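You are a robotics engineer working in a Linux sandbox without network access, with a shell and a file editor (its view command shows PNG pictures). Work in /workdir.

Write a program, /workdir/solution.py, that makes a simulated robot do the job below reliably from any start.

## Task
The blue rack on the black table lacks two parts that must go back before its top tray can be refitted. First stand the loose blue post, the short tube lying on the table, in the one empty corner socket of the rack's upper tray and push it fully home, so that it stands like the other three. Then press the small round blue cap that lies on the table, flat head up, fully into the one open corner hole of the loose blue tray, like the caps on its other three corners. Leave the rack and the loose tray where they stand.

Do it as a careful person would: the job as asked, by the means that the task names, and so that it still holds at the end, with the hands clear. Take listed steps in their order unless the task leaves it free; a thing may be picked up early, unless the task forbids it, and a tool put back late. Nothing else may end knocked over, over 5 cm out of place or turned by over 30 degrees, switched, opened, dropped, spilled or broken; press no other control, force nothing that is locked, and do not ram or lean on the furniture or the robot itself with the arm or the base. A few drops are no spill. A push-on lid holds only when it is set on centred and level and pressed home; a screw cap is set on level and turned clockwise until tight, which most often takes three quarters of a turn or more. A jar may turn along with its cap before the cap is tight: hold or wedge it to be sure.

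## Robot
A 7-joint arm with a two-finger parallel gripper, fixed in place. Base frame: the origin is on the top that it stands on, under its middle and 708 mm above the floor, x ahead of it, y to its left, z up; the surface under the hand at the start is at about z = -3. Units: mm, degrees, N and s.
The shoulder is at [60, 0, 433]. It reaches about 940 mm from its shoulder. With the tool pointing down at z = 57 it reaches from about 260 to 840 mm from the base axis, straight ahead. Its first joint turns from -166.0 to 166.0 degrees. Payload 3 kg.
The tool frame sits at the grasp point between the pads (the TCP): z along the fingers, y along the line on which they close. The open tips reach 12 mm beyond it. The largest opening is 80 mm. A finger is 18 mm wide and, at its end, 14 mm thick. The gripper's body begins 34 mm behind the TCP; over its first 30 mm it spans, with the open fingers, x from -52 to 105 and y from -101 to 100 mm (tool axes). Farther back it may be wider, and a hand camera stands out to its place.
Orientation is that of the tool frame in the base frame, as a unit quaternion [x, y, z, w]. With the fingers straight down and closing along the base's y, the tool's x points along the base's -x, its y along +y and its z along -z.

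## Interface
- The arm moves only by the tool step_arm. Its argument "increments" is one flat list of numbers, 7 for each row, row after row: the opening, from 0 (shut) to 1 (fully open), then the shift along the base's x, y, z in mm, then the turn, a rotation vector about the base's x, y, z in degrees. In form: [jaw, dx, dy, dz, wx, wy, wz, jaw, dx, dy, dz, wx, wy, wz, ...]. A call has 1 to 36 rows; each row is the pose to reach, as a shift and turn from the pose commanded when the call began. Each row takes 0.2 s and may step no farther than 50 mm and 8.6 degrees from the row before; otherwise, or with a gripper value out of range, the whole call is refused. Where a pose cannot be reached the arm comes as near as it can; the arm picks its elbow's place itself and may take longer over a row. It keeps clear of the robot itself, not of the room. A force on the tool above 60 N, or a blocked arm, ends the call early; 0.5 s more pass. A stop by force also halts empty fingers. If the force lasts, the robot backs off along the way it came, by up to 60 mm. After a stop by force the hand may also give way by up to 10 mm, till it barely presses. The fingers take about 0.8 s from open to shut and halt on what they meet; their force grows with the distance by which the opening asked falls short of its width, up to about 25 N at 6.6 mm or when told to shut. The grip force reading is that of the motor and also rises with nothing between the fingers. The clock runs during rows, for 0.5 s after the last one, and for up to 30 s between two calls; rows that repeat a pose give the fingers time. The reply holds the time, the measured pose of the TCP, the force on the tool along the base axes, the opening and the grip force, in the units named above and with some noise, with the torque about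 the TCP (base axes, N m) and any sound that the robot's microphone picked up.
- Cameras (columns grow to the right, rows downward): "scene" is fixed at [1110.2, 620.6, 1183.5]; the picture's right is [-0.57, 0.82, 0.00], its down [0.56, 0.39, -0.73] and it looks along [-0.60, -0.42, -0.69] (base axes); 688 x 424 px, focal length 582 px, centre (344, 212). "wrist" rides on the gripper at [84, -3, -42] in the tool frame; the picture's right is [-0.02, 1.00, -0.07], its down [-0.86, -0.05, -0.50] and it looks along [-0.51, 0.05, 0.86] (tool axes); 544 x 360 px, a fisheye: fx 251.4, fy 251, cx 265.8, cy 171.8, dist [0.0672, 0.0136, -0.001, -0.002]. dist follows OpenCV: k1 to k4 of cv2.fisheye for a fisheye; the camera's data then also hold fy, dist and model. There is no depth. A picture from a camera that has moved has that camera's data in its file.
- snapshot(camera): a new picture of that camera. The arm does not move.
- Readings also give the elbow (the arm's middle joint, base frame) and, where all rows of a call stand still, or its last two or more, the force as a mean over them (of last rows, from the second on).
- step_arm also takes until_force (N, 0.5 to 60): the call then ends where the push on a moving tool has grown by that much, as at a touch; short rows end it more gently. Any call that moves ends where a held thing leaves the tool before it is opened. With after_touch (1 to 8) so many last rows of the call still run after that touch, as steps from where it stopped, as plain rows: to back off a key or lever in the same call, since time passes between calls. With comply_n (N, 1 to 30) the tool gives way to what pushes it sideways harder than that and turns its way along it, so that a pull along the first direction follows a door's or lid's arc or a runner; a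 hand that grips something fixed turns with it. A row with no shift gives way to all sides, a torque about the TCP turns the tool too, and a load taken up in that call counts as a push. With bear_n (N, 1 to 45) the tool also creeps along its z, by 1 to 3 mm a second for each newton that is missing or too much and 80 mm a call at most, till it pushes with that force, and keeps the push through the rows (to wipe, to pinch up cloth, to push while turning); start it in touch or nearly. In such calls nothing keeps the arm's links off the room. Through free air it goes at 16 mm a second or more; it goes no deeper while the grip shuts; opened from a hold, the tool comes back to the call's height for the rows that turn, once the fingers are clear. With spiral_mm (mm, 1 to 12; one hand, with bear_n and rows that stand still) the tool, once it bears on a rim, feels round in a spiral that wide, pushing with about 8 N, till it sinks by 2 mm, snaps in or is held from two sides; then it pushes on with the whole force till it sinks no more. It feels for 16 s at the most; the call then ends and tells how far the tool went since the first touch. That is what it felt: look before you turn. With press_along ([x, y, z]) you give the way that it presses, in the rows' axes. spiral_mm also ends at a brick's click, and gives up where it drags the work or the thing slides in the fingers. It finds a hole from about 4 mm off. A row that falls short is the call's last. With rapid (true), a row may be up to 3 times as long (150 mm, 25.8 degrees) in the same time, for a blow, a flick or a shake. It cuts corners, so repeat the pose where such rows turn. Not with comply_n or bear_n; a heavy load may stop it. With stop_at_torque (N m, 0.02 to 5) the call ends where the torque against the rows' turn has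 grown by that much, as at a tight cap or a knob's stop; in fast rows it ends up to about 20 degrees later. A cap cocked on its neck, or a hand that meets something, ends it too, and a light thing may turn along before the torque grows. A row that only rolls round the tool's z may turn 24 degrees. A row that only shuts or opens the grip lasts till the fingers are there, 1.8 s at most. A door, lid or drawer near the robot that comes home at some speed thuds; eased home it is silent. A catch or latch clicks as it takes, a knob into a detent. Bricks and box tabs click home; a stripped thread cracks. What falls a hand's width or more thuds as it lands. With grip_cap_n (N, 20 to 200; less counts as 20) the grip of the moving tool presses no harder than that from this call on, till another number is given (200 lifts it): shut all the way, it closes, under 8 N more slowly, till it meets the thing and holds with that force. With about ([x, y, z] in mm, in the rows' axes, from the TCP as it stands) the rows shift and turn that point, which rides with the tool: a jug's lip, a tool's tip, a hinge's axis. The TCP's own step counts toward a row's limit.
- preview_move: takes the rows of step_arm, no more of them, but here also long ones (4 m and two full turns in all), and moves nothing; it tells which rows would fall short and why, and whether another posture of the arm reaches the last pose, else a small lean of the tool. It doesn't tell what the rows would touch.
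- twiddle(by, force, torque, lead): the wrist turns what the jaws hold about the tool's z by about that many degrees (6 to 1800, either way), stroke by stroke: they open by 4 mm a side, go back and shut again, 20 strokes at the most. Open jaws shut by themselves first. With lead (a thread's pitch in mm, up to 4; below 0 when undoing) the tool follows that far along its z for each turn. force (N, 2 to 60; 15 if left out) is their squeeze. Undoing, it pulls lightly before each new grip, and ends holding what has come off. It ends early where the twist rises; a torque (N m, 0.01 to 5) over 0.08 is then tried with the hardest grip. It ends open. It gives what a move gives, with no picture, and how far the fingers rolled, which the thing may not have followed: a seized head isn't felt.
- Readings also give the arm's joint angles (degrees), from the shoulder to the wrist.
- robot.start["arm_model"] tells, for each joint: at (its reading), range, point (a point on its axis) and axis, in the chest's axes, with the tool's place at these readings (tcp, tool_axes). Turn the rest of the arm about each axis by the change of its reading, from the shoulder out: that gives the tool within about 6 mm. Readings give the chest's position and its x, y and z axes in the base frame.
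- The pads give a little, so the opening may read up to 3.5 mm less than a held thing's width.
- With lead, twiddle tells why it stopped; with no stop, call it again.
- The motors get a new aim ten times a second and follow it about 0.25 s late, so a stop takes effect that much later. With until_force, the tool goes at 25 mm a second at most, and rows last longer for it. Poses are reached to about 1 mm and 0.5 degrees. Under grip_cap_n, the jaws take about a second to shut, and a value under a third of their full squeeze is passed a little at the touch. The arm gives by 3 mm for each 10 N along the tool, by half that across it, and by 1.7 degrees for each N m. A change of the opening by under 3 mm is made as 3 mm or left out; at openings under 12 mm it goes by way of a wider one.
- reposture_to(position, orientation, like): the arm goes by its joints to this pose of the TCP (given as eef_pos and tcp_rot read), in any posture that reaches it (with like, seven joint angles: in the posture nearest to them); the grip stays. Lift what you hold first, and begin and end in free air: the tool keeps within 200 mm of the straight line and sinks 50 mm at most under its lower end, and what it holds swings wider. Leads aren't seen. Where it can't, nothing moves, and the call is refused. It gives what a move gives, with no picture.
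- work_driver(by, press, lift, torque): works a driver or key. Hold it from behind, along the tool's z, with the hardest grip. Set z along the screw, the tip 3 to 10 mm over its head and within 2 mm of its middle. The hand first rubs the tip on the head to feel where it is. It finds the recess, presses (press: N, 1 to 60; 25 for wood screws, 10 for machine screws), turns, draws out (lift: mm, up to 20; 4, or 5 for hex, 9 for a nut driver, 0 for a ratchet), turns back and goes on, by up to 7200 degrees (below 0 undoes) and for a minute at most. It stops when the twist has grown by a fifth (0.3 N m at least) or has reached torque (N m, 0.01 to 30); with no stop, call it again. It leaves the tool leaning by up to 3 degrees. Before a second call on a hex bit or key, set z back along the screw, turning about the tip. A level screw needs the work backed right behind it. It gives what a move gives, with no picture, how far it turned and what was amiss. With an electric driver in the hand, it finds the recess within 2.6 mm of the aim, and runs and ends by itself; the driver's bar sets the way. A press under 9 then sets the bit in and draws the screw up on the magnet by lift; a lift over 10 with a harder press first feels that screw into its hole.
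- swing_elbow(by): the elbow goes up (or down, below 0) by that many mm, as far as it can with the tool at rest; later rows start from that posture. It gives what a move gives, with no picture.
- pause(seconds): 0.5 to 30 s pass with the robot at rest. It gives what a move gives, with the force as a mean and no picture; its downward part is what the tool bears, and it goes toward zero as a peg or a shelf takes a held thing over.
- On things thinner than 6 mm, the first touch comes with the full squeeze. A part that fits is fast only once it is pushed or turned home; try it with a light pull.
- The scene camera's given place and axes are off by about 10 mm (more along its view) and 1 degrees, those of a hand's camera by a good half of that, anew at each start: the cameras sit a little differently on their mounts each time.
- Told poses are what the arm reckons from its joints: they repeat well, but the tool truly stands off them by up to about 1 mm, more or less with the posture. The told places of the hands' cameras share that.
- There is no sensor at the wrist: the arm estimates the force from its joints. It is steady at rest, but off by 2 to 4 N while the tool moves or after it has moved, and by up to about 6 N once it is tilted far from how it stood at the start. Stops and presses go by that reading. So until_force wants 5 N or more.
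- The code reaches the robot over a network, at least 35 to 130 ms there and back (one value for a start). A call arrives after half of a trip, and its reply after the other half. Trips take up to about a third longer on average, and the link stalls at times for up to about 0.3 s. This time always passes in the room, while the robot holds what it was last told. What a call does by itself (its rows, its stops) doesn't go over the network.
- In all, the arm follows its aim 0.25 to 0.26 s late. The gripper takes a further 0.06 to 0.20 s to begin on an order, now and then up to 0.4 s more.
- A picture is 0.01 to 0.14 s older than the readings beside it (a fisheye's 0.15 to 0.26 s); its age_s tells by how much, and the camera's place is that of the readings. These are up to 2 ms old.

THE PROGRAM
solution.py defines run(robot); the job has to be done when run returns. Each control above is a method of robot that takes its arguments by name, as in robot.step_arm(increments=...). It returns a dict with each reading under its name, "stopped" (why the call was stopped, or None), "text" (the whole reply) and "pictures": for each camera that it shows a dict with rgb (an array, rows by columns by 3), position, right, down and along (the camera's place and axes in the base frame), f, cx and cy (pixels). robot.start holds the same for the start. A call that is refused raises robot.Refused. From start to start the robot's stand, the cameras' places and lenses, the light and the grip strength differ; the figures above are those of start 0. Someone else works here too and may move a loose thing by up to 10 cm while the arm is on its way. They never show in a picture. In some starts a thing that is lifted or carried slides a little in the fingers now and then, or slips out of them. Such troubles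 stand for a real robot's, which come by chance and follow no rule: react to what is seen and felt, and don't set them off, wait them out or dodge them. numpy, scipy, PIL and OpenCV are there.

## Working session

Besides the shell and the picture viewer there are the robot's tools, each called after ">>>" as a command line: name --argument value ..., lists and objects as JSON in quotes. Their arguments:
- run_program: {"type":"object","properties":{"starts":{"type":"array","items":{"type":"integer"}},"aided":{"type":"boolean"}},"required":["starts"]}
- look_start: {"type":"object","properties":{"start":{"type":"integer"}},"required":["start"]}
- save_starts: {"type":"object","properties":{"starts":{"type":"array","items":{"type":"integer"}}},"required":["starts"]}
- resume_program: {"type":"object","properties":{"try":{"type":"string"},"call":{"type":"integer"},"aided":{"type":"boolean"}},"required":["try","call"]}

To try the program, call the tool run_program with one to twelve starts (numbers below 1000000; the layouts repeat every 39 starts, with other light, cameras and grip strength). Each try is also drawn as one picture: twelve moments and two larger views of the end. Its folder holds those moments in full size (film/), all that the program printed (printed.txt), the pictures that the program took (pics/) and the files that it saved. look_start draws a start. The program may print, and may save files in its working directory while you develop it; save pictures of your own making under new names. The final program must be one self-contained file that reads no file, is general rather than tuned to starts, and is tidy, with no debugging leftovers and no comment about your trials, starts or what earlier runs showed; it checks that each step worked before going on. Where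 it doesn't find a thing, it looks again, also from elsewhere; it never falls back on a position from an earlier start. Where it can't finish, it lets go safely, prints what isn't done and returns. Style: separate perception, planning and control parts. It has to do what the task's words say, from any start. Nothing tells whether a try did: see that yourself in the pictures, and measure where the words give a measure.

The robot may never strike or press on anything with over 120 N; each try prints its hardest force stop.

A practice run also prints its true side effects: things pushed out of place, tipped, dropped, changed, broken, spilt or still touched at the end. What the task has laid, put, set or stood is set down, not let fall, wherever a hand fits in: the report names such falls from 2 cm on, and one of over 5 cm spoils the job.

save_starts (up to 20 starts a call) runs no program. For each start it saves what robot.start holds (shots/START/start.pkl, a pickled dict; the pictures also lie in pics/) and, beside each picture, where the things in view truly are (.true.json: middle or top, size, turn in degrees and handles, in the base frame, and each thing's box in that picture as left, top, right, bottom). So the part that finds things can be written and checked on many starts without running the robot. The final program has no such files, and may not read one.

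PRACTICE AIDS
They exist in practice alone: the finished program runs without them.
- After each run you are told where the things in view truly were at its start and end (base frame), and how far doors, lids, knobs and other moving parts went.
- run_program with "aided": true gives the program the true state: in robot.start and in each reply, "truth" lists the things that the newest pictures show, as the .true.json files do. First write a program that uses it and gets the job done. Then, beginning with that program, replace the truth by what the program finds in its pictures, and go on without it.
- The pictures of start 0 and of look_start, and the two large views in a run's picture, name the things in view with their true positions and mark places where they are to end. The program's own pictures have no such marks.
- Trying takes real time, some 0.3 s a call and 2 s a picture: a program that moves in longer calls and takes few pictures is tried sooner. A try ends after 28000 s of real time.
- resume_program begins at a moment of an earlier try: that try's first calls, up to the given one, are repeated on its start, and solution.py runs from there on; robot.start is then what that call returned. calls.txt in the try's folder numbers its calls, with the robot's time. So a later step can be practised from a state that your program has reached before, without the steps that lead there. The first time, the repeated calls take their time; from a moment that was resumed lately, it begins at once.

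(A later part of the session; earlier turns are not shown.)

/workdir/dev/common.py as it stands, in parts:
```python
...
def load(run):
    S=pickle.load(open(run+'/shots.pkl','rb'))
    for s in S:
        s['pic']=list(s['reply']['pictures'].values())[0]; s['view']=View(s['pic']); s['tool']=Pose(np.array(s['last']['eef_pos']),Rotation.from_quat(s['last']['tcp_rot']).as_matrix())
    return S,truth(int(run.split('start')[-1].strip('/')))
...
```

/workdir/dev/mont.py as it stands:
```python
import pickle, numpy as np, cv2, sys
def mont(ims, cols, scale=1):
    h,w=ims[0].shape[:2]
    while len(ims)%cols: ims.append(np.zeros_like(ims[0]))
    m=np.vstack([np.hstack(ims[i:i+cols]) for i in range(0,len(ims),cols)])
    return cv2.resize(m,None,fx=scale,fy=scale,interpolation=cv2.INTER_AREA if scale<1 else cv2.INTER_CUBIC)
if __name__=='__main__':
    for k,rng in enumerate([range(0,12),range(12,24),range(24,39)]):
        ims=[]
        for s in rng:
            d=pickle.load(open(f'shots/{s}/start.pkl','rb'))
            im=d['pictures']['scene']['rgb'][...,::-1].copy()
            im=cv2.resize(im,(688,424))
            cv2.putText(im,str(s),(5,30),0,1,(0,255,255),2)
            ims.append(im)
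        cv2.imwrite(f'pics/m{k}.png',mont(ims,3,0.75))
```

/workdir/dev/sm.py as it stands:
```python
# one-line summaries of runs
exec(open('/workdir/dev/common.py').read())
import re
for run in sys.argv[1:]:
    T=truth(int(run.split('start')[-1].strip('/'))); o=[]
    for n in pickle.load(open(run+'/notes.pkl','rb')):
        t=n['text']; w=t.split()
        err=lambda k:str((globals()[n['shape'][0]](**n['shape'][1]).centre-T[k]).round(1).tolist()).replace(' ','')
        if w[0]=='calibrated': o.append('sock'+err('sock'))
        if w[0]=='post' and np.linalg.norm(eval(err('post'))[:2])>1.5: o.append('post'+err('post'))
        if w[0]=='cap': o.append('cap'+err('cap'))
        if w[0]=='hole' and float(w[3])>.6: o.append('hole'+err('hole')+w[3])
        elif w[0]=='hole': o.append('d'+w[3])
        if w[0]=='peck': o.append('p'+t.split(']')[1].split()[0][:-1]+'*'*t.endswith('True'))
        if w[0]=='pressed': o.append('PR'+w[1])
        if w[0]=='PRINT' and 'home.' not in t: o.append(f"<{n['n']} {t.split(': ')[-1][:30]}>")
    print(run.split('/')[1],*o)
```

>>> run_program --starts '[102,63,18,17,3,13]'

```text
start 102: the program ran to its end; ended at 177 s after 112 calls; force stops 0; side effects: none; picture: runs/023_start102/film.png
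truly, at the start (base frame, mm): blue middle tray middle [474.0, -176.0, 195.0], turned -141.0 degrees; blue top tray middle [167.0, 371.0, 27.0], turned -132.0 degrees; blue post middle [304.0, -120.0, 279.0], turned -141.0 degrees; blue post middle [492.0, -354.0, 279.0], turned -141.0 degrees; blue post middle [645.0, -231.0, 279.0], turned -141.0 degrees; black middle tray middle [319.0, -368.0, 305.0], turned -128.0 degrees; long black post middle [251.0, -216.0, 481.0], turned -128.0 degrees; long black post middle [482.0, -400.0, 481.0], turned -128.0 degrees; short black post middle [251.0, -216.0, 164.0], turned -128.0 degrees; short black post middle [482.0, -400.0, 164.0], turned -128.0 degrees; blue post middle [304.0, -120.0, 111.0], turned -141.0 degrees; blue post middle [492.0, -354.0, 111.0], turned -141.0 degrees; blue post middle [457.0, 3.0, 111.0], turned -141.0 degrees; blue post middle [645.0, -231.0, 111.0], turned -141.0 degrees; blue bottom tray middle [474.0, -176.0, 27.0], turned -141.0 degrees; long black post middle [155.0, -336.0, 481.0], turned -128.0 degrees
truly, at the end (base frame, mm): blue middle tray middle [475.0, -176.0, 195.0], turned -141.0 degrees; blue top tray middle [167.0, 371.0, 27.0], turned -132.0 degrees; blue corner cap middle [212.0, 198.0, 59.0], turned 40.0 degrees; blue corner cap middle [344.0, 343.0, 60.0], turned -132.0 degrees; blue corner cap middle [-10.0, 400.0, 60.0], turned -132.0 degrees; blue post middle [458.0, 3.0, 111.0], turned -141.0 degrees; blue post middle [305.0, -119.0, 111.0], turned -141.0 degrees; blue post middle [458.0, 3.0, 279.0], turned 40.0 degrees; blue corner cap middle [121.0, 545.0, 60.0], turned -132.0 degrees; blue post middle [305.0, -119.0, 279.0], turned -141.0 degrees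; short black post middle [251.0, -216.0, 164.0], turned -128.0 degrees; lid middle [-198.0, 312.0, 47.0], turned -108.0 degrees; parts box middle [-198.0, 312.0, 20.0], turned -108.0 degrees
The post and the cap are home.

start 63: the program ran to its end; ended at 155 s after 99 calls; force stops 0; side effects: none; picture: runs/023_start63/film.png
truly, at the start (base frame, mm): blue middle tray middle [474.0, -176.0, 195.0], turned -141.0 degrees; blue top tray middle [167.0, 371.0, 27.0], turned -132.0 degrees; blue corner cap middle [344.0, 343.0, 60.0], turned -132.0 degrees; blue corner cap middle [383.0, 176.0, -2.0], turned -132.0 degrees; blue post middle [278.0, 109.0, 2.0], turned -132.0 degrees; blue post middle [304.0, -120.0, 279.0], turned -141.0 degrees; blue post middle [457.0, 2.0, 111.0], turned -141.0 degrees; blue corner cap middle [122.0, 544.0, 60.0], turned -132.0 degrees
truly, at the end (base frame, mm): blue middle tray middle [474.0, -176.0, 195.0], turned -141.0 degrees; blue top tray middle [168.0, 370.0, 27.0], turned -132.0 degrees; blue corner cap middle [214.0, 197.0, 59.0], turned 70.0 degrees; blue corner cap middle [345.0, 343.0, 60.0], turned -132.0 degrees; blue corner cap middle [-9.0, 397.0, 60.0], turned -132.0 degrees; blue post middle [457.0, 3.0, 111.0], turned -141.0 degrees; blue post middle [304.0, -120.0, 111.0], turned -141.0 degrees; blue post middle [457.0, 3.0, 279.0], turned 40.0 degrees; blue corner cap middle [122.0, 543.0, 60.0], turned -132.0 degrees; blue post middle [304.0, -120.0, 279.0], turned -141.0 degrees; short black post middle [251.0, -216.0, 164.0], turned -128.0 degrees; lid middle [-198.0, 312.0, 47.0], turned -108.0 degrees; parts box middle [-198.0, 312.0, 20.0], turned -108.0 degrees
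The post and the cap are home.

start 18: the program ran to its end; ended at 156 s after 97 calls; force stops 0; side effects: none; picture: runs/023_start18/film.png
truly, at the start (base frame, mm): blue middle tray middle [419.0, -204.0, 199.0], turned -148.0 degrees; blue top tray middle [182.0, 376.0, 31.0], turned -139.0 degrees; blue post middle [581.0, -280.0, 283.0], turned -148.0 degrees; blue post middle [257.0, -128.0, 283.0], turned -148.0 degrees; blue post middle [423.0, -25.0, 115.0], turned -148.0 degrees; long black post middle [192.0, -216.0, 485.0], turned -136.0 degrees; blue post middle [414.0, -383.0, 283.0], turned -148.0 degrees; long black post middle [399.0, -427.0, 485.0], turned -136.0 degrees; blue post middle [581.0, -280.0, 115.0], turned -148.0 degrees; blue post middle [257.0, -128.0, 115.0], turned -148.0 degrees; black middle tray middle [240.0, -375.0, 309.0], turned -136.0 degrees; blue bottom tray middle [419.0, -204.0, 31.0], turned -148.0 degrees; short black post middle [192.0, -216.0, 168.0], turned -136.0 degrees; blue post middle [414.0, -383.0, 115.0], turned -148.0 degrees; short black post middle [399.0, -427.0, 168.0], turned -136.0 degrees
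truly, at the end (base frame, mm): blue middle tray middle [419.0, -204.0, 199.0], turned -148.0 degrees; blue top tray middle [180.0, 378.0, 31.0], turned -140.0 degrees; blue corner cap middle [203.0, 200.0, 64.0], turned 87.0 degrees; blue corner cap middle [352.0, 327.0, 64.0], turned -140.0 degrees; blue corner cap middle [8.0, 428.0, 64.0], turned -140.0 degrees; blue post middle [424.0, -25.0, 115.0], turned -148.0 degrees; blue post middle [257.0, -128.0, 115.0], turned -148.0 degrees; blue post middle [424.0, -25.0, 283.0], turned 3.0 degrees; blue corner cap middle [157.0, 555.0, 64.0], turned -140.0 degrees; short black post middle [192.0, -216.0, 168.0], turned -136.0 degrees; lid middle [-190.0, 342.0, 57.0], turned -160.0 degrees; rubber mallet middle [-112.0, 580.0, 25.0], turned -69.0 degrees; parts box middle [-190.0, 342.0, 27.0], turned -160.0 degrees
The post and the cap are home.

start 17: the program ran to its end; ended at 156 s after 103 calls; force stops 0; side effects: none; picture: runs/023_start17/film.png
truly, at the start (base frame, mm): blue middle tray middle [605.0, -190.0, 199.0], turned -144.0 degrees; blue top tray middle [329.0, 373.0, 31.0], turned -135.0 degrees; blue post middle [438.0, -125.0, 283.0], turned -144.0 degrees; long black post middle [379.0, -217.0, 485.0], turned -132.0 degrees; black middle tray middle [438.0, -373.0, 309.0], turned -132.0 degrees; blue post middle [612.0, -369.0, 283.0], turned -144.0 degrees; short black post middle [379.0, -217.0, 168.0], turned -132.0 degrees; blue post middle [438.0, -125.0, 115.0], turned -144.0 degrees; blue post middle [772.0, -255.0, 283.0], turned -144.0 degrees; long black post middle [600.0, -414.0, 485.0], turned -132.0 degrees; blue post middle [597.0, -11.0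, 115.0], turned -144.0 degrees; long black post middle [277.0, -332.0, 485.0], turned -132.0 degrees; short black post middle [600.0, -414.0, 168.0], turned -132.0 degrees; blue bottom tray middle [605.0, -190.0, 31.0], turned -144.0 degrees; blue post middle [612.0, -369.0, 115.0], turned -144.0 degrees; short black post middle [277.0, -332.0, 168.0], turned -132.0 degrees
truly, at the end (base frame, mm): blue middle tray middle [605.0, -190.0, 199.0], turned -145.0 degrees; blue top tray middle [329.0, 373.0, 31.0], turned -136.0 degrees; blue corner cap middle [364.0, 197.0, 63.0], turned 114.0 degrees; blue corner cap middle [504.0, 335.0, 63.0], turned -136.0 degrees; blue corner cap middle [154.0, 411.0, 63.0], turned -136.0 degrees; blue post middle [597.0, -11.0, 115.0], turned -144.0 degrees; blue post middle [438.0, -125.0, 115.0], turned -144.0 degrees; blue post middle [598.0, -11.0, 283.0], turned -58.0 degrees; blue post middle [438.0, -125.0, 283.0], turned -145.0 degrees; blue corner cap middle [294.0, 549.0, 63.0], turned -136.0 degrees; lid middle [-28.0, 325.0, 52.0], turned -144.0 degrees; parts box middle [-28.0, 325.0, 25.0], turned -144.0 degrees; rubber mallet middle [-14.0, 531.0, 23.0], turned -38.0 degrees
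The post and the cap are home.

start 3: the program ran to its end; ended at 166 s after 110 calls; force stops 0; side effects: none; picture: runs/023_start3/film.png
truly, at the start (base frame, mm): blue middle tray middle [475.0, -91.0, 197.0], turned -143.0 degrees; blue top tray middle [186.0, 466.0, 29.0], turned -134.0 degrees; blue corner cap middle [362.0, 432.0, 61.0], turned -134.0 degrees; blue corner cap middle [147.0, 640.0, 61.0], turned -134.0 degrees; blue corner cap middle [10.0, 499.0, 61.0], turned -134.0 degrees
truly, at the end (base frame, mm): blue middle tray middle [475.0, -91.0, 197.0], turned -143.0 degrees; blue top tray middle [186.0, 462.0, 29.0], turned -135.0 degrees; blue corner cap middle [222.0, 287.0, 61.0], turned 136.0 degrees; blue corner cap middle [361.0, 425.0, 61.0], turned -135.0 degrees; blue corner cap middle [10.0, 500.0, 61.0], turned -135.0 degrees; blue post middle [465.0, 88.0, 113.0], turned -143.0 degrees; blue post middle [465.0, 88.0, 281.0], turned -16.0 degrees; blue post middle [307.0, -29.0, 281.0], turned -143.0 degrees; blue corner cap middle [149.0, 638.0, 61.0], turned -135.0 degrees; short black post middle [250.0, -123.0, 166.0], turned -130.0 degrees; lid middle [-170.0, 401.0, 51.0], turned -104.0 degrees; parts box middle [-170.0, 401.0, 23.0], turned -104.0 degrees
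The post and the cap are home.

start 13: the program ran to its end; ended at 195 s after 131 calls; force stops 0; side effects: blue cap3 tipped; picture: runs/023_start13/film.png
truly, at the start (base frame, mm): blue middle tray middle [453.0, -185.0, 196.0], turned -142.0 degrees; blue top tray middle [158.0, 368.0, 28.0], turned -133.0 degrees; blue post middle [284.0, -126.0, 280.0], turned -142.0 degrees; long black post middle [228.0, -220.0, 482.0], turned -130.0 degrees; blue post middle [622.0, -244.0, 280.0], turned -142.0 degrees; blue post middle [439.0, -6.0, 112.0], turned -142.0 degrees; blue post middle [466.0, -363.0, 280.0], turned -142.0 degrees; blue post middle [284.0, -126.0, 112.0], turned -142.0 degrees; long black post middle [456.0, -409.0, 482.0], turned -130.0 degrees; black middle tray middle [293.0, -373.0, 306.0], turned -130.0 degrees; short black post middle [228.0, -220.0, 165.0], turned -130.0 degrees; black top tray middle [293.0, -373.0, 658.0], turned -130.0 degrees; long black post middle [130.0, -338.0, 482.0], turned -130.0 degrees; blue bottom tray middle [453.0, -185.0, 28.0], turned -142.0 degrees; blue post middle [622.0, -244.0, 112.0], turned -142.0 degrees; short black post middle [456.0, -409.0, 165.0], turned -130.0 degrees
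truly, at the end (base frame, mm): blue middle tray middle [453.0, -184.0, 196.0], turned -143.0 degrees; blue top tray middle [158.0, 368.0, 28.0], turned -133.0 degrees; blue corner cap middle [370.0, 267.0, -2.0], turned 11.0 degrees; blue corner cap middle [334.0, 337.0, 60.0], turned -133.0 degrees; blue post middle [440.0, -6.0, 112.0], turned -143.0 degrees; blue post middle [440.0, -6.0, 280.0], turned 33.0 degrees; blue corner cap middle [116.0, 543.0, 60.0], turned -133.0 degrees; blue corner cap middle [-19.0, 400.0, 60.0], turned -133.0 degrees
Setback in pressing the cap into the loose tray's open hole: the part slipped out of the fingers.
Setback in pressing the cap into the loose tray's open hole: there is no room for the hand.
Setback in pressing the cap into the loose tray's open hole: there is no room for the hand.
Setback in pressing the cap into the loose tray's open hole: there is no room for the hand.
Setback in pressing the cap into the loose tray's open hole: there is no room for the hand.
Not done: pressing the cap into the loose tray's open hole.
```

```bash
cd /workdir && export OMP_NUM_THREADS=1; python3 dev/sm.py runs/023*; grep -h "holes\|corner\|calibrated" runs/023_start102/log.txt runs/023_start18/log.txt| cut -c1-150; grep -n "" runs/023_start13/log.txt | sed -n '/snap survey/,$p' | grep -A60 "find cap" | cut -c1-200 | head -70
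```

```text
023_start102 sock[1.0,0.5,0.5] p14.9* PR-0.10 cap[0.9,0.4,0.5] d0.17 hole[0.9,1.0,0.7]1.20 p2.7 d0.18 PR-0.30 d0.28
023_start13 sock[0.5,0.0,1.0] post[0.9,-1.3,4.0] p2.2 p2.3 p2.4 p16.5* PR-0.90 cap[-0.4,-0.2,1.0] <98 the part slipped out of the fi> cap[3.1,95.0,0.5] <106 there is no room for the hand.> cap[3.4,95.0,0.5] <114 there is no room for the hand.> cap[3.7,96.2,0.5] <123 there is no room for the hand.> cap[3.2,95.0,0.5] <131 there is no room for the hand.> <131 pressing the cap into the loos>
023_start17 sock[-0.1,0.3,0.4] p14.1* PR-0.50 cap[-0.6,0.3,0.4] hole[-0.4,-0.7,0.1]1.28 p2.1 d0.03 PR0.20 d0.13 d0.11
023_start18 sock[-0.1,-0.1,1.1] p13.3* PR-0.60 cap[0.9,-0.7,1.1] hole[-0.4,0.2,1.2]0.77 p2.8 d0.07 PR-0.40 d0.13
023_start3 sock[0.2,0.4,0.1] p-0.1 p13.8* PR0.00 cap[-0.3,-0.4,0.1] hole[-0.3,0.3,0.3]1.74 p2.9 d0.40 PR-0.50 d0.57
023_start63 sock[0.9,-0.0,0.8] post[2.2,-0.0,4.7] p14.1* PR-1.00 cap[0.0,-0.6,0.8] hole[1.6,-0.8,0.1]1.30 p2.0 d0.24 PR-0.50 d0.34
   # holes [0.13 0.09 0.08] 
   # corner 0.68 [444.82 2.7 235. ] r9.55
   # holes [0.15] 
   # corner 0.77 [448.98 6.22 235. ] r9.23
   # holes [0.27] 
   # holes [0.43] 
   # holes [1.07] 
   # holes [0.61] 
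   # holes [0.34] 
   # holes [0.31] 
   # calibrated [-1.79 2.83 -4.78 -0.33 -0.01 0.09] [0.65 0.77 0.90 0.97 0.81 0.77 1.00 0.94] [457.3 3.14 230.23] r9.89
   # holes [0.32] 
   # corner 0.81 [432.53 -31.3 235. ] r9.77
   # holes [0.58] 
   # corner 1.00 [430.72 -31.85 235. ] r10.06
   # holes [0.44] 
   # holes [0.51] 
   # holes [0.96] 
   # holes [0.49] 
   # holes [0.39] 
   # holes [0.37] 
   # calibrated [ 4.4 -4.5 4.57 -0.33 0.55 -0.15] [0.35 0.97 0.87 0.90 0.94 0.77 1.00 1.00] [423.35 -24.89 235.9 ] r10.04
```

View /workdir/runs/023_start13/film.png

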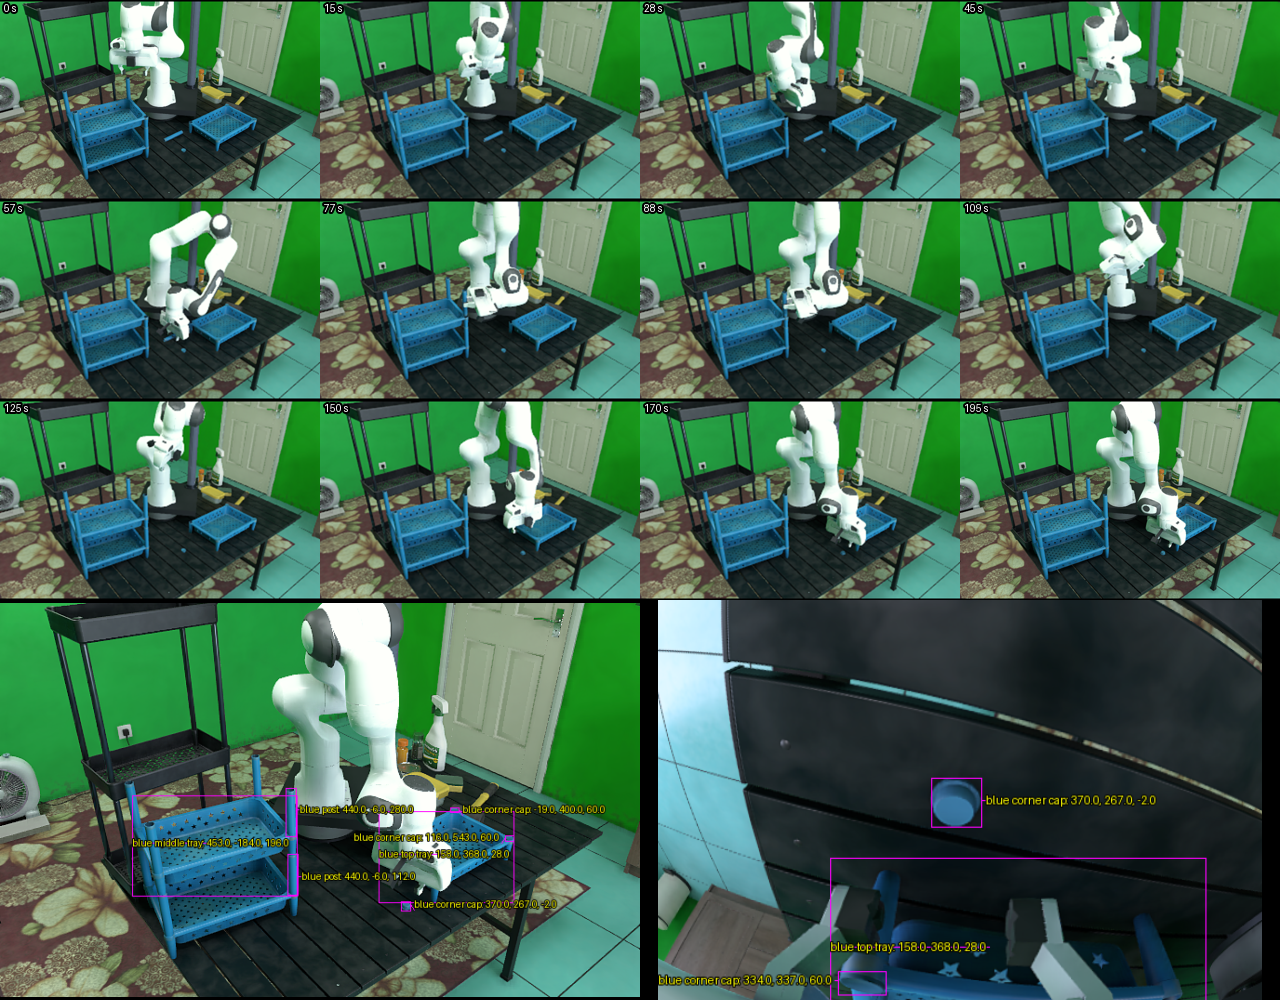

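```bash
cd /workdir && sed -n '/^40 /,/^107 /p' runs/023_start13/log.txt | cut -c1-250
```

```text
40 snap pick
   # post 0.96 0.77 PostGrip(headward=([-0.72, 0.69, 0. ]), distance=64.0, skew=0) [263.5 103.27 6.9 ] r9.57
41 step_ 52.0 [262.0, 103.8, 40.7] F [0.1, -1.5, -0.5] g 44.1 q [105, 51, -40, 160, 124, 37, -190] {'d': [2.7, 1.1, -37.9]} 
42 step_ 53.8 [262.6, 103.9, 18.9] F [0.4, -0.5, -0.3] g 44.1 q [103, 56, -37, 157, 128, 39, -191] {'until_force': 10, 'd': [-0.0, -0.0, -22.0]} 
43 step_ 57.4 [262.5, 104.8, 6.0] F [-0.4, 0.4, 2.5] g 44.1 q [103, 58, -36, 155, 129, 40, -191] {'until_force': 6.0, 'd': [-0.0, -0.0, -22.0]} stopped in row 15: the force on the tool changed by as much as was asked; t
44 step_ 58.7 [262.5, 104.8, 6.0] F [0.1, -0.7, -0.3] g 18.0 q [103, 58, -36, 155, 129, 40, -191] {'d': [0.0, 0.0, 0.0]} 
45 pause 59.8 [262.5, 104.8, 6.0] F [0.1, -0.6, -0.2] g 18.0 q [103, 58, -36, 155, 129, 40, -191] {} 
46 snap measure_grip
   # held 0.95 HeldPost(foot=([62.92, -0.37, 4.14]), axis=([-1. , 0.01, -0.03]), radius=(9.9), shown=46.0) [262.38 104.75 3.52] r9.90
   # gauge [ 0.29 -2.6 ] 
47 step_ 61.8 [262.2, 104.6, 75.8] F [0.5, -0.4, -0.2] g 18.0 q [108, 43, -45, 164, 118, 33, -187] {'d': [0.0, 0.0, 70.0]} 
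48 repos 65.8 [473.9, 154.1, 244.5] F [0.2, -0.6, -2.0] g 18.0 q [110, 48, -86, 143, 64, 56, -160] {'like': [111, 52, -86, 143, 67, 59, -161]} 
49 repos 68.7 [361.5, 112.5, 313.9] F [0.1, -0.3, 0.4] g 18.0 q [55, 11, -29, 130, -5, 99, -196] {'like': [58, 11, -32, 130, -5, 99, -197]} 
50 repos 71.2 [439.3, -6.0, 356.4] F [3.2, 1.7, -0.5] g 18.0 q [51, -2, -19, 156, -81, 94, -205] {'like': [42, -2, -10, 156, -81, 93, -205]} 
51 pause 72.3 [439.3, -6.1, 356.4] F [3.2, 1.5, -0.6] g 18.0 q [51, -2, -19, 156, -81, 93, -205] {} 
52 snap measure_grip
   # held 0.85 HeldPost(foot=([65.71, -0.03, 2.1 ]), axis=([-1., 0., 0.]), radius=(9.9), shown=46.0) [440.29 -8.07 353.64] r9.90
53 step_ 74.4 [438.1, -3.6, 313.8] F [4.6, 1.0, 0.9] g 18.0 q [51, 8, -18, 154, -79, 91, -198] {'d': [-0.6, 2.0, -42.7]} 
54 pause 75.5 [438.6, -3.6, 313.9] F [4.5, 0.9, 0.8] g 18.0 q [51, 8, -18, 154, -79, 91, -198] {} 
55 snap measure_grip
   # held 0.88 HeldPost(foot=([65.62, -0.05, 2.35]), axis=([-1. , -0. , -0.01]), radius=(9.9), shown=46.0) [438.93 -4.99 311.27] r9.90
56 step_ 77.2 [439.0, -5.1, 302.6] F [4.8, 0.8, 0.8] g 18.0 q [50, 10, -18, 153, -79, 90, -198] {'d': [0.8, -1.1, -11.3]} 
57 step_ 80.4 [439.9, -5.3, 295.4] F [4.6, 1.2, 2.6] g 18.0 q [50, 12, -18, 153, -79, 89, -197] {'until_force': 18, 'd': [-0.0, -0.0, -27.5]} stopped in row 13: the force on the tool changed by as much as was asked; t
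   # peck [-0. 0. 0.] 2.25 [4.60 1.20 2.60] False 
58 step_ 81.2 [439.2, -5.4, 302.5] F [4.9, 1.4, -0.5] g 18.0 q [50, 10, -18, 153, -79, 90, -198] {'d': [0.0, 0.0, 7.2]} 
59 step_ 82.0 [438.8, -4.2, 313.2] F [5.1, 1.2, -1.9] g 18.0 q [50, 8, -18, 154, -79, 90, -199] {'d': [0.2, 0.7, 11.1]} 
60 pause 83.1 [438.9, -4.1, 313.0] F [5.1, 1.3, -1.9] g 18.0 q [50, 8, -18, 154, -79, 90, -199] {} 
61 snap measure_grip
   # held 0.89 HeldPost(foot=([65.88, 0.04, 2.54]), axis=([-1. , -0. , -0.02]), radius=(9.9), shown=46.0) [439.28 -5.54 310.09] r9.90
62 step_ 84.7 [439.6, -5.1, 303.4] F [4.5, 2.4, 0.0] g 18.0 q [50, 10, -18, 154, -80, 89, -198] {'d': [0.4, -0.6, -10.1]} 
63 step_ 88.1 [440.8, -5.0, 295.6] F [4.2, 1.6, 1.2] g 18.0 q [50, 11, -17, 153, -80, 89, -197] {'until_force': 18, 'd': [-0.0, -0.0, -28.0]} stopped in row 14: the force on the tool changed by as much as was asked; t
   # peck [-0. 0. 0.] 2.32 [4.20 1.60 1.20] False 
64 step_ 89.0 [439.6, -5.2, 302.4] F [4.1, 0.9, -2.1] g 18.0 q [50, 10, -17, 153, -80, 89, -198] {'d': [0.0, 0.0, 7.3]} 
65 step_ 90.0 [440.0, -6.2, 303.2] F [3.4, 1.1, -1.1] g 18.0 q [50, 10, -18, 153, -79, 89, -198] {'d': [0.2, -0.8, 0.5]} 
66 step_ 93.2 [440.3, -5.7, 295.5] F [3.5, 1.4, -0.4] g 18.0 q [50, 11, -17, 153, -79, 89, -197] {'until_force': 18, 'd': [-0.0, -0.0, -27.8]} stopped in row 13: the force on the tool changed by as much as was asked; t
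   # peck [ 0.54 -1.29 0. ] 2.42 [3.50 1.40 -0.40] False 
67 step_ 94.0 [440.4, -6.0, 302.6] F [4.2, 1.4, -0.9] g 18.0 q [50, 10, -17, 153, -79, 89, -198] {'d': [0.0, 0.0, 7.4]} 
68 step_ 95.0 [438.3, -3.4, 302.5] F [4.3, 1.3, -0.6] g 18.0 q [50, 10, -17, 153, -79, 90, -198] {'d': [-1.6, 2.6, 0.3]} 
69 step_ 101.2 [439.2, -3.4, 281.4] F [3.3, 0.6, 3.1] g 18.0 q [49, 14, -16, 152, -78, 88, -195] {'until_force': 18, 'd': [-0.0, -0.0, -27.1]} stopped in row 28: the force on the tool changed by as much as was asked; t heard: snap
   # peck [-0.54 1.29 0. ] 16.52 [3.30 0.60 3.10] True 
70 step_ 102.2 [439.0, -3.5, 281.3] F [3.9, 1.0, 1.1] g 44.1 q [49, 14, -16, 152, -79, 88, -195] {'d': [0.0, 0.0, 0.0]} 
71 step_ 103.4 [426.7, 24.3, 311.5] F [4.3, 1.4, -0.7] g 44.1 q [52, 8, -14, 153, -75, 92, -199] {'d': [-11.5, 27.7, 30.0]} 
72 step_ 104.8 [426.8, 24.7, 381.6] F [4.1, 2.3, -1.1] g 44.1 q [52, -5, -13, 155, -76, 98, -209] {'d': [0.0, 0.0, 70.0]} 
73 step_ 106.0 [426.8, 24.8, 381.5] F [4.1, 2.4, -1.2] g 0.0 q [52, -5, -13, 155, -76, 98, -209] {'d': [0.0, 0.0, 0.0]} 
74 repos 109.3 [433.0, 9.6, 428.7] F [1.0, 0.1, -0.8] g 0.0 q [53, -22, -28, 142, -48, 90, -190] {'like': [52, -22, -28, 142, -48, 90, -190]} 
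75 repos 110.8 [439.8, -5.7, 395.4] F [-0.6, -0.9, -0.1] g 0.0 q [42, -36, -42, 150, -26, 61, -160] {'like': [42, -36, -41, 150, -26, 61, -160]} 
76 step_ 111.8 [439.3, -6.6, 372.4] F [0.3, -0.3, -0.8] g 0.0 q [43, -34, -43, 152, -27, 57, -160] {'d': [-0.1, -0.4, -23.4]} 
77 step_ 118.1 [443.7, -5.3, 355.1] F [0.3, -0.4, 3.1] g 0.0 q [44, -31, -45, 153, -27, 53, -160] {'until_force': 44.0, 'd': [-0.0, -0.0, -48.0]} stopped in row 29: the force on the tool changed by as much as was asked; t
   # pressed -0.90 [0.30 -0.40 3.10] False 
78 step_ 119.3 [443.7, -5.6, 409.8] F [0.5, 0.0, -0.7] g 0.0 q [42, -36, -41, 149, -26, 62, -160] {'d': [0.0, 0.0, 55.0]} 
79 step_ 120.9 [443.8, -5.7, 409.6] F [0.4, 0.0, -0.7] g 79.8 q [42, -36, -41, 149, -26, 62, -160] {'d': [0.0, 0.0, 0.0]} 
   # REFUSED reposture_to it found no way there; nothing moved {'position': [264.0, 85.0, 400.0], 'like': [-17.0, -52.0, 37.0, 157.0, 17.0, 93.0, -29.0]} 
81 repos 123.4 [348.1, 45.5, 454.7] F [0.2, -0.7, 0.0] g 79.8 q [14, -44, -2, 153, -5, 78, -94] {'like': [13, -44, -2, 153, -4, 78, -94]} 
   # REFUSED reposture_to it found no way there; nothing moved {'position': [264.0, 85.0, 400.0], 'like': [-17.0, -52.0, 37.0, 157.0, 17.0, 93.0, -29.0]} 
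83 repos 125.1 [303.3, 69.1, 438.4] F [1.1, -0.4, 0.5] g 79.8 q [-2, -48, 18, 155, 7, 86, -62] {'like': [-2, -48, 18, 155, 6, 86, -61]} 
   # REFUSED reposture_to it found no way there; nothing moved {'position': [264.0, 85.0, 400.0], 'like': [-17.0, -52.0, 37.0, 157.0, 17.0, 93.0, -29.0]} 
85 step_ 127.2 [264.3, 84.4, 400.4] F [1.3, -0.2, 0.0] g 79.8 q [-3, -46, 25, 158, 10, 90, -20] {'d': [-39.2, 15.8, -38.6]} 
86 pause 128.2 [263.9, 84.3, 400.4] F [1.1, -0.1, -0.2] g 79.8 q [-3, -46, 25, 158, 10, 90, -20] {} 
87 snap look_from
   # shelves [0.68 0.83] 
   # find cap 0.91 [369.92 170.69 4.4 ] r11.90
88 step_ 129.8 [263.9, 84.3, 400.4] F [1.1, -0.1, -0.1] g 43.8 q [-3, -46, 25, 158, 10, 90, -20] {'d': [0.0, 0.0, 0.0]} 
89 repos 134.0 [370.4, 170.5, 65.9] F [-0.5, 0.0, -0.7] g 43.8 q [29, 31, 6, 155, 30, -6, -26] {'like': [29, 31, 7, 155, 35, -6, -29]} 
90 pause 135.1 [370.4, 170.7, 66.1] F [-0.4, 0.0, -0.7] g 43.8 q [29, 31, 6, 155, 30, -6, -26] {} 
91 snap pick
   # cap 0.90 1.00 [368.48 168.85 4.4 ] r11.83
92 step_ 136.5 [367.9, 169.1, 38.0] F [0.8, -0.6, 0.2] g 43.8 q [26, 37, 9, 153, 29, -11, -26] {'d': [-1.9, -1.8, -28.1]} 
93 step_ 138.3 [367.9, 168.6, 16.6] F [0.5, 0.2, -0.4] g 43.8 q [25, 42, 9, 150, 28, -13, -26] {'until_force': 10, 'd': [-0.0, -0.0, -22.0]} 
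94 step_ 141.6 [368.3, 168.6, 5.5] F [-0.1, 0.4, 0.2] g 43.8 q [24, 44, 9, 149, 28, -14, -26] {'until_force': 6.0, 'd': [-0.0, -0.0, -22.0]} stopped in row 13: the force on the tool changed by as much as was asked; t
95 step_ 142.6 [368.5, 169.4, 8.4] F [-0.5, -0.1, -1.4] g 43.8 q [24, 44, 10, 150, 28, -15, -26] {'d': [0.6, 0.4, 2.5]} 
96 step_ 144.3 [368.5, 169.3, 8.4] F [-0.5, -0.1, -1.5] g 21.9 q [24, 44, 10, 150, 28, -15, -26] {'d': [0.0, 0.0, 0.0]} 
97 step_ 145.4 [367.8, 169.1, 68.2] F [0.6, 0.5, -0.6] g 21.9 q [29, 30, 7, 156, 30, -7, -25] {'d': [0.0, 0.0, 60.0]} 
   # darkness [0.11 0.12 0.59 0.61] 
98 repos 148.1 [349.5, 253.5, 134.5] F [1.5, -0.4, -1.1] g 0.0 q [54, 17, -8, 156, 20, 7, -9] {'like': [55, 17, -9, 156, 22, 7, -10]} the held thing left the tool; the commanded pose is now the measured one heard: thud
   # PRINT Setback in pressing the cap into the loose tray's open hole: the part slipped out of the fingers. 
99 step_ 149.5 [349.6, 253.5, 134.4] F [1.6, -0.4, -1.2] g 79.5 q [54, 17, -8, 156, 20, 7, -9] {'d': [0.0, 0.0, 0.0]} 
100 repos 152.4 [265.7, 85.0, 399.3] F [-0.1, -0.7, 0.1] g 79.5 q [46, -44, -21, 158, -11, 90, 9] {'like': [49, -44, -23, 158, -13, 91, 10]} 
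101 pause 153.5 [265.8, 85.2, 399.3] F [0.2, -0.8, 0.4] g 79.5 q [46, -44, -20, 158, -11, 90, 9] {} 
102 snap look_from
   # shelves [0.68 0.81] 
   # find cap 0.87 [369.13 267.56 3.9 ] r11.90
103 step_ 155.1 [265.7, 85.2, 399.2] F [0.2, -0.8, 0.3] g 43.5 q [46, -44, -20, 158, -11, 90, 9] {'d': [0.0, 0.0, 0.0]} 
104 repos 158.3 [368.8, 267.4, 65.5] F [0.7, 0.5, 0.0] g 43.5 q [24, 34, 7, 143, -52, 5, -68] {'like': [23, 34, 7, 143, -52, 5, -68]} 
105 pause 159.4 [368.8, 267.6, 65.7] F [0.5, 0.3, -0.3] g 43.5 q [24, 34, 7, 143, -52, 5, -68] {} 
106 snap pick
   # cap 0.92 0.55 [372.02 264.12 3.9 ] r11.63
   # PRINT Setback in pressing the cap into the loose tray's open hole: there is no room for the hand. 
107 step_ 160.9 [368.7, 267.6, 65.7] F [0.5, 0.3, -0.2] g 79.5 q [24, 34, 7, 143, -52, 5, -68] {'d': [0.0, 0.0, 0.0]} 
```

```bash
cd /workdir && grep -l "slipped" runs/*/printed.txt; for f in $(grep -l "left the tool" runs/*/log.txt); do echo $f; grep -B4 "left the tool" $f | cut -c1-220; done; cat runs/023_start13/calls.txt | sed -n 92,100p | cut -c1-300
```

```text
runs/017_start14/printed.txt
runs/017_start17/printed.txt
runs/023_start13/printed.txt
runs/016_start3/log.txt
73 step_ 117.5 [395.4, 263.5, 8.9] F [-0.6, -1.8, 0.1] g 22.1 q [92, 58, -38, 130, 93, 32, -25] {'d': [0.0, 0.0, 0.0]} 
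74 step_ 118.7 [395.0, 263.2, 68.9] F [-1.5, -0.4, 0.3] g 22.1 q [97, 49, -45, 137, 84, 33, -19] {'d': [0.0, 0.0, 60.0]} 
   # darkness [0.07 0.06 0.47 0.08] 
75 repos 120.8 [395.5, 262.3, 109.1] F [-1.9, -1.1, 0.2] g 22.1 q [98, 41, -48, 141, 75, 30, -14] {'like': [101, 43, -51, 141, 77, 33, -15]} 
76 repos 122.0 [363.0, 273.0, 107.9] F [-1.6, -1.1, -1.0] g 0.0 q [100, 38, -45, 144, 74, 27, -3] {'like': [114, 24, -36, 156, 75, 14, 45]} the held thing left the tool; the commanded pose is now the measured one heard: 
   # PRINT Setback in pressing the cap into the loose tray's open hole: the arm met something (the held thing left the tool; the commanded pose is now the measured one). 
runs/017_start14/log.txt
75 step_ 125.2 [474.9, 222.9, 14.0] F [0.2, -0.5, -2.2] g 21.4 q [21, 45, 3, 131, -27, 4, -41] {'d': [0.0, 0.0, 0.0]} 
76 step_ 126.4 [474.5, 222.5, 74.0] F [0.3, -1.9, -1.6] g 21.4 q [16, 35, 8, 136, -26, 10, -42] {'d': [0.0, 0.0, 60.0]} 
   # darkness [0.14 0.18 0.79 0.04] 
77 repos 129.7 [389.9, 233.6, 139.1] F [1.6, -0.1, -0.7] g 21.4 q [-2, 21, 28, 151, -38, 14, -93] {'like': [-1, 20, 28, 151, -37, 14, -94]} 
78 repos 131.0 [356.1, 240.2, 131.0] F [-1.1, -0.8, -0.4] g 0.0 q [-1, 21, 29, 153, -50, 13, -107] {'like': [1, 21, 29, 156, -65, 11, -128]} the held thing left the tool; the commanded pose is now the measured one heard:
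--
92 step_ 153.1 [340.3, 144.8, 14.0] F [-0.8, -1.6, -2.4] g 43.5 q [56, 44, -11, 140, 116, 8, -39] {'d': [0.3, 0.2, 4.5]} 
93 step_ 154.1 [339.2, 145.6, 13.6] F [-0.9, -2.4, -2.1] g 43.5 q [55, 44, -10, 140, 115, 8, -38] {'d': [-0.7, 0.3, -0.3]} 
94 step_ 155.2 [339.2, 144.8, 13.8] F [-0.9, -1.4, -2.2] g 43.5 q [55, 44, -11, 141, 115, 8, -38] {'d': [0.4, -0.5, 0.1]} 
95 step_ 156.4 [339.2, 144.8, 13.7] F [-1.0, -1.5, -2.1] g 21.8 q [55, 44, -11, 141, 115, 8, -38] {'d': [0.0, 0.0, 0.0]} 
96 step_ 157.8 [340.1, 145.0, 73.8] F [-0.3, -1.8, -1.6] g 0.0 q [49, 30, -5, 150, 98, 2, -23] {'d': [0.0, 0.0, 60.0]} stopped in row 3: the held thing left the tool; the commanded pose is now t
--
114 pause 187.2 [306.0, 245.3, 124.1] F [0.6, -2.5, -1.8] g 21.8 q [-2, 22, 32, 156, -67, 12, -127] {} 
115 snap inspect
   # hole 0.83 0.23 0.84 [307.8 245.85 67.2 ] r12.12
   # PRINT Setback in pressing the cap into the loose tray's open hole: the tray's corner is not where it was seen. 
116 repos 190.9 [330.3, 185.7, 123.1] F [-0.1, -1.2, -0.5] g 0.0 q [-5, 20, 24, 159, -68, 8, -44] {'like': [-5, 19, 22, 159, -68, 8, -35]} the held thing left the tool; the commanded pose is now the measured one heard: t
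runs/017_start17/log.txt
68 step_ 109.6 [533.6, 167.1, 17.9] F [-0.9, 1.3, 0.8] g 43.9 q [-113, -60, 142, 120, 78, 33, -31] {'until_force': 10, 'd': [-0.0, -0.0, -22.0]} 
69 step_ 112.5 [533.7, 167.3, 8.9] F [-0.5, 2.0, 1.7] g 43.9 q [-114, -61, 142, 119, 79, 33, -31] {'until_force': 6.0, 'd': [-0.0, -0.0, -22.0]} stopped in row 12: the force on the tool changed by as much as was asked; t
70 step_ 113.4 [533.6, 167.2, 13.2] F [-0.4, 0.8, -0.1] g 43.9 q [-113, -60, 142, 119, 79, 33, -31] {'d': [-0.0, -0.1, 4.5]} 
71 step_ 114.6 [533.7, 167.0, 13.2] F [-0.7, 0.1, 0.8] g 21.3 q [-113, -60, 142, 119, 79, 33, -32] {'d': [0.0, 0.0, 0.0]} 
72 step_ 115.6 [533.3, 166.8, 73.0] F [0.9, 1.6, 0.5] g 0.0 q [-108, -53, 135, 125, 74, 36, -28] {'d': [0.0, 0.0, 60.0]} stopped in row 3: the held thing left the tool; the commanded pose is now t
runs/023_start13/log.txt
95 step_ 142.6 [368.5, 169.4, 8.4] F [-0.5, -0.1, -1.4] g 43.8 q [24, 44, 10, 150, 28, -15, -26] {'d': [0.6, 0.4, 2.5]} 
96 step_ 144.3 [368.5, 169.3, 8.4] F [-0.5, -0.1, -1.5] g 21.9 q [24, 44, 10, 150, 28, -15, -26] {'d': [0.0, 0.0, 0.0]} 
97 step_ 145.4 [367.8, 169.1, 68.2] F [0.6, 0.5, -0.6] g 21.9 q [29, 30, 7, 156, 30, -7, -25] {'d': [0.0, 0.0, 60.0]} 
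   # darkness [0.11 0.12 0.59 0.61] 
98 repos 148.1 [349.5, 253.5, 134.5] F [1.5, -0.4, -1.1] g 0.0 q [54, 17, -8, 156, 20, 7, -9] {'like': [55, 17, -9, 156, 22, 7, -10]} the held thing left the tool; the commanded pose is now the measured one heard: thud
92 148.1 s reposture_to
93 149.5 s step_arm
94 152.4 s reposture_to
95 153.5 s pause
96 153.6 s snapshot
97 155.1 s step_arm
98 158.3 s reposture_to
99 159.4 s pause
100 159.5 s snapshot
```

```bash
cd /workdir && for r in runs/016* runs/017* runs/018* runs/019* runs/022* runs/023*; do echo -n "${r#runs/} "; grep "# held" $r/log.txt | sed 's/.*foot=(\[\([^]]*\)\]), axis=(\[\([^]]*\)\]).*/\1|\2/' | tr -d ' ' | awk -F'[,|]' '{printf "(%.1f %.1f %.2f) ", $1,$3,$6}'; grep "# peck" $r/log.txt | sed 's/.*peck \[[^]]*\] \([^ ]*\) .*/\1/' | tr '\n' ' '; echo; done
```

```text
016_start1 (68.8 3.1 0.00) (69.1 2.5 0.04) (69.2 2.0 0.04) 11.81 7.70 
016_start2 (71.0 2.5 -0.00) (71.3 2.8 0.00) (71.3 2.8 0.01) 14.29 2.80 8.00 
016_start3 (69.8 3.2 -0.01) (72.9 4.0 -0.03) (73.0 4.0 -0.03) 13.19 2.20 6.60 
016_start4 (70.0 2.1 -0.01) (73.8 2.2 -0.01) (73.7 2.1 -0.01) 14.85 7.90 
016_start5 (69.5 3.0 -0.01) (70.2 2.3 -0.01) (70.5 2.7 -0.02) 14.49 2.70 7.10 
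016_start6 (69.6 2.6 -0.00) (70.2 2.2 0.01) (70.3 1.9 0.02) 13.91 8.40 
016_start7 (68.4 1.9 -0.00) (67.9 2.3 -0.00) (68.1 2.3 0.00) (68.1 2.2 -0.00) (62.8 2.8 -0.01) 1.19 1.09 1.09 0.79 0.99 0.99 0.69 0.79 -4.33 -4.43 -4.43 -4.43 -4.33 -4.43 -4.33 -4.53 -4.43 -4.43 -4.43 -4.53 -4.43 -4.33 -4.43 -4.43 -4.53 -4.13 -4.33 
016_start8 (69.0 3.0 -0.01) (69.4 2.1 -0.00) (69.5 2.2 -0.00) 13.29 3.30 8.80 
017_start10 (64.3 3.0 -0.03) (65.0 1.6 -0.02) (64.7 1.8 -0.02) (64.7 1.7 -0.02) 2.66 2.69 2.69 2.79 16.49 0.00 1.10 0.40 -0.40 1.20 0.00 0.60 0.10 3.70 
017_start11 (61.5 4.8 -0.03) (63.6 2.4 -0.01) (63.7 2.4 -0.01) 12.07 0.20 0.60 0.00 0.80 0.60 0.60 0.50 3.00 
017_start12 (61.7 3.0 -0.02) (62.7 2.0 -0.01) (62.5 1.8 -0.01) 14.06 0.40 3.50 
017_start13 (43.8 2.5 -0.03) (43.1 3.3 0.02) (43.2 3.9 -0.01) 14.09 3.20 
017_start14 (63.8 2.3 -0.02) (65.0 3.0 0.00) (65.4 3.0 0.00) 14.58 
017_start15 (62.6 3.7 -0.03) (63.9 2.0 -0.01) (64.8 0.6 -0.01) (63.7 1.2 0.03) 0.03 12.86 -0.20 3.00 
017_start16 (62.3 4.5 -0.03) (63.9 2.1 -0.02) (63.4 2.3 -0.02) 12.41 3.20 
017_start17 (62.7 3.2 -0.03) (63.1 2.9 0.02) (63.4 3.0 0.01) 13.41 2.40 
017_start7 (63.8 2.1 -0.01) (63.3 2.2 0.00) (63.7 2.4 0.00) 15.14 2.60 
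017_start9 (63.4 4.1 -0.02) (64.5 2.4 -0.01) (64.8 2.6 0.01) 13.12 3.00 
018_start10 
018_start13 
018_start14 
018_start17 
018_start3 
019_start57 (63.4 3.8 -0.02) (64.5 2.7 -0.00) (64.8 2.8 0.00) 14.70 2.60 
019_start58 (63.9 2.1 -0.02) (64.0 2.3 -0.02) (63.9 2.5 -0.02) 14.32 3.40 
019_start59 (63.0 2.9 -0.00) (63.2 2.6 -0.01) (63.4 2.7 -0.01) 14.07 3.00 
019_start60 (60.7 4.1 -0.02) (62.3 1.7 -0.00) (62.5 1.8 -0.00) 14.64 2.40 
019_start61 (62.5 2.6 -0.02) (62.6 2.4 -0.01) (62.8 2.1 -0.01) 15.22 2.50 
019_start62 (61.8 3.3 -0.02) (62.4 2.4 -0.02) (62.3 2.3 -0.01) 14.53 2.80 
019_start63 (63.3 2.8 -0.02) (63.8 2.2 -0.01) (63.8 2.3 -0.01) 13.75 2.70 
019_start64 (61.5 3.3 -0.02) (61.9 2.2 -0.01) (62.1 2.3 -0.03) 14.89 3.20 
019_start65 (63.0 4.1 -0.02) (63.8 2.9 0.00) (64.3 2.5 0.00) 15.76 2.90 
019_start66 (63.1 2.9 -0.03) (63.5 2.2 -0.01) (63.2 1.9 -0.01) 14.33 2.20 
019_start67 (62.9 2.8 -0.03) (63.7 1.4 -0.02) (64.1 1.5 -0.01) (63.8 1.8 -0.01) 1.99 15.38 
019_start68 (62.9 3.4 -0.02) (63.6 2.1 -0.01) (63.4 2.5 -0.02) 14.53 2.30 
022_start102 
022_start67 (63.3 2.4 -0.02) (63.3 2.3 -0.02) (63.4 2.1 -0.02) 14.65 2.00 
022_start69 (62.7 3.5 -0.04) (64.7 2.1 -0.00) (64.6 1.8 -0.00) 14.70 2.20 
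022_start70 (64.0 2.3 -0.02) (64.3 1.8 -0.00) (64.3 2.0 -0.00) 13.51 2.00 
022_start71 (63.6 3.2 -0.02) (64.1 2.0 -0.00) (64.3 2.1 -0.00) 14.74 2.30 
022_start72 (61.0 4.2 -0.02) (63.7 2.7 -0.01) (64.2 2.4 -0.01) 14.66 2.40 
022_start73 (63.6 2.4 -0.02) (63.6 3.2 -0.01) (63.6 3.2 -0.01) 13.03 2.60 
022_start74 (62.8 3.3 -0.02) (63.7 1.9 -0.00) (63.2 2.1 -0.00) 14.66 2.60 
022_start75 (62.9 3.6 -0.01) (64.1 2.4 -0.01) (64.0 2.2 -0.00) 14.62 2.30 
022_start76 (64.3 3.0 -0.02) (65.2 2.5 -0.01) (64.7 2.6 0.02) 13.87 2.30 
022_start77 (61.9 3.5 -0.02) (63.2 1.6 -0.01) (62.9 1.6 -0.00) 14.84 2.10 
022_start78 (62.7 3.8 -0.03) (64.2 1.6 -0.01) (64.2 2.0 -0.02) 14.27 2.80 
023_start102 (62.4 3.4 -0.03) (63.1 2.8 -0.02) (63.6 2.7 -0.02) 14.95 2.70 
023_start13 (62.9 4.1 -0.03) (65.7 2.1 0.00) (65.6 2.4 -0.01) (65.9 2.5 -0.02) 2.25 2.32 2.42 16.52 
023_start17 (63.2 2.9 -0.03) (63.5 2.8 0.01) (63.4 2.8 0.01) 14.11 2.10 
023_start18 (64.8 2.0 -0.02) (63.7 2.4 -0.02) (63.9 2.3 -0.02) 13.30 2.80 
023_start3 (71.4 2.9 -0.01) (71.0 3.8 0.00) (70.8 4.1 0.00) (71.1 3.3 -0.01) -0.10 13.89 2.90 
023_start63 (64.0 3.0 -0.02) (64.8 1.7 -0.01) (64.5 1.5 -0.01) 14.12 2.00 
```

```bash
cd /workdir && cat dev/v2.py; OMP_NUM_THREADS=1 python3 - <<'E'
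exec(open('/workdir/dev/common.py').read())
ims=[]
for run in ['runs/023_start3','runs/023_start17','runs/023_start18']:
    S,T=load(run)
    for s in S:
        if s['tag']=='inspect':
            ims.append(cv2.resize(np.ascontiguousarray(s['pic']['rgb'][130:330,150:400,::-1]),None,fx=1.7,fy=1.7,interpolation=cv2.INTER_CUBIC))
cv2.imwrite('pics/v.png',mont(ims[:9],3))
E
```

```text
import sys,pickle,cv2,numpy as np,glob,re
sys.path.insert(0,'dev')
from mont import mont
ims=[]
for run in sys.argv[3:]:
  for s in pickle.load(open(run+'/shots.pkl','rb')):
    if not re.fullmatch(sys.argv[1],s['tag']): continue
    for c,p in s['reply']['pictures'].items():
        im=cv2.resize(p['rgb'][...,::-1].copy(),(544,360)); cv2.putText(im,run.split('/')[1]+' '+s['tag'],(5,20),0,.6,(0,255,255),2); ims.append(im)
print(len(ims))
cv2.imwrite('pics/v.png',mont(ims,int(sys.argv[2]),min(1,3/int(sys.argv[2]))))
```

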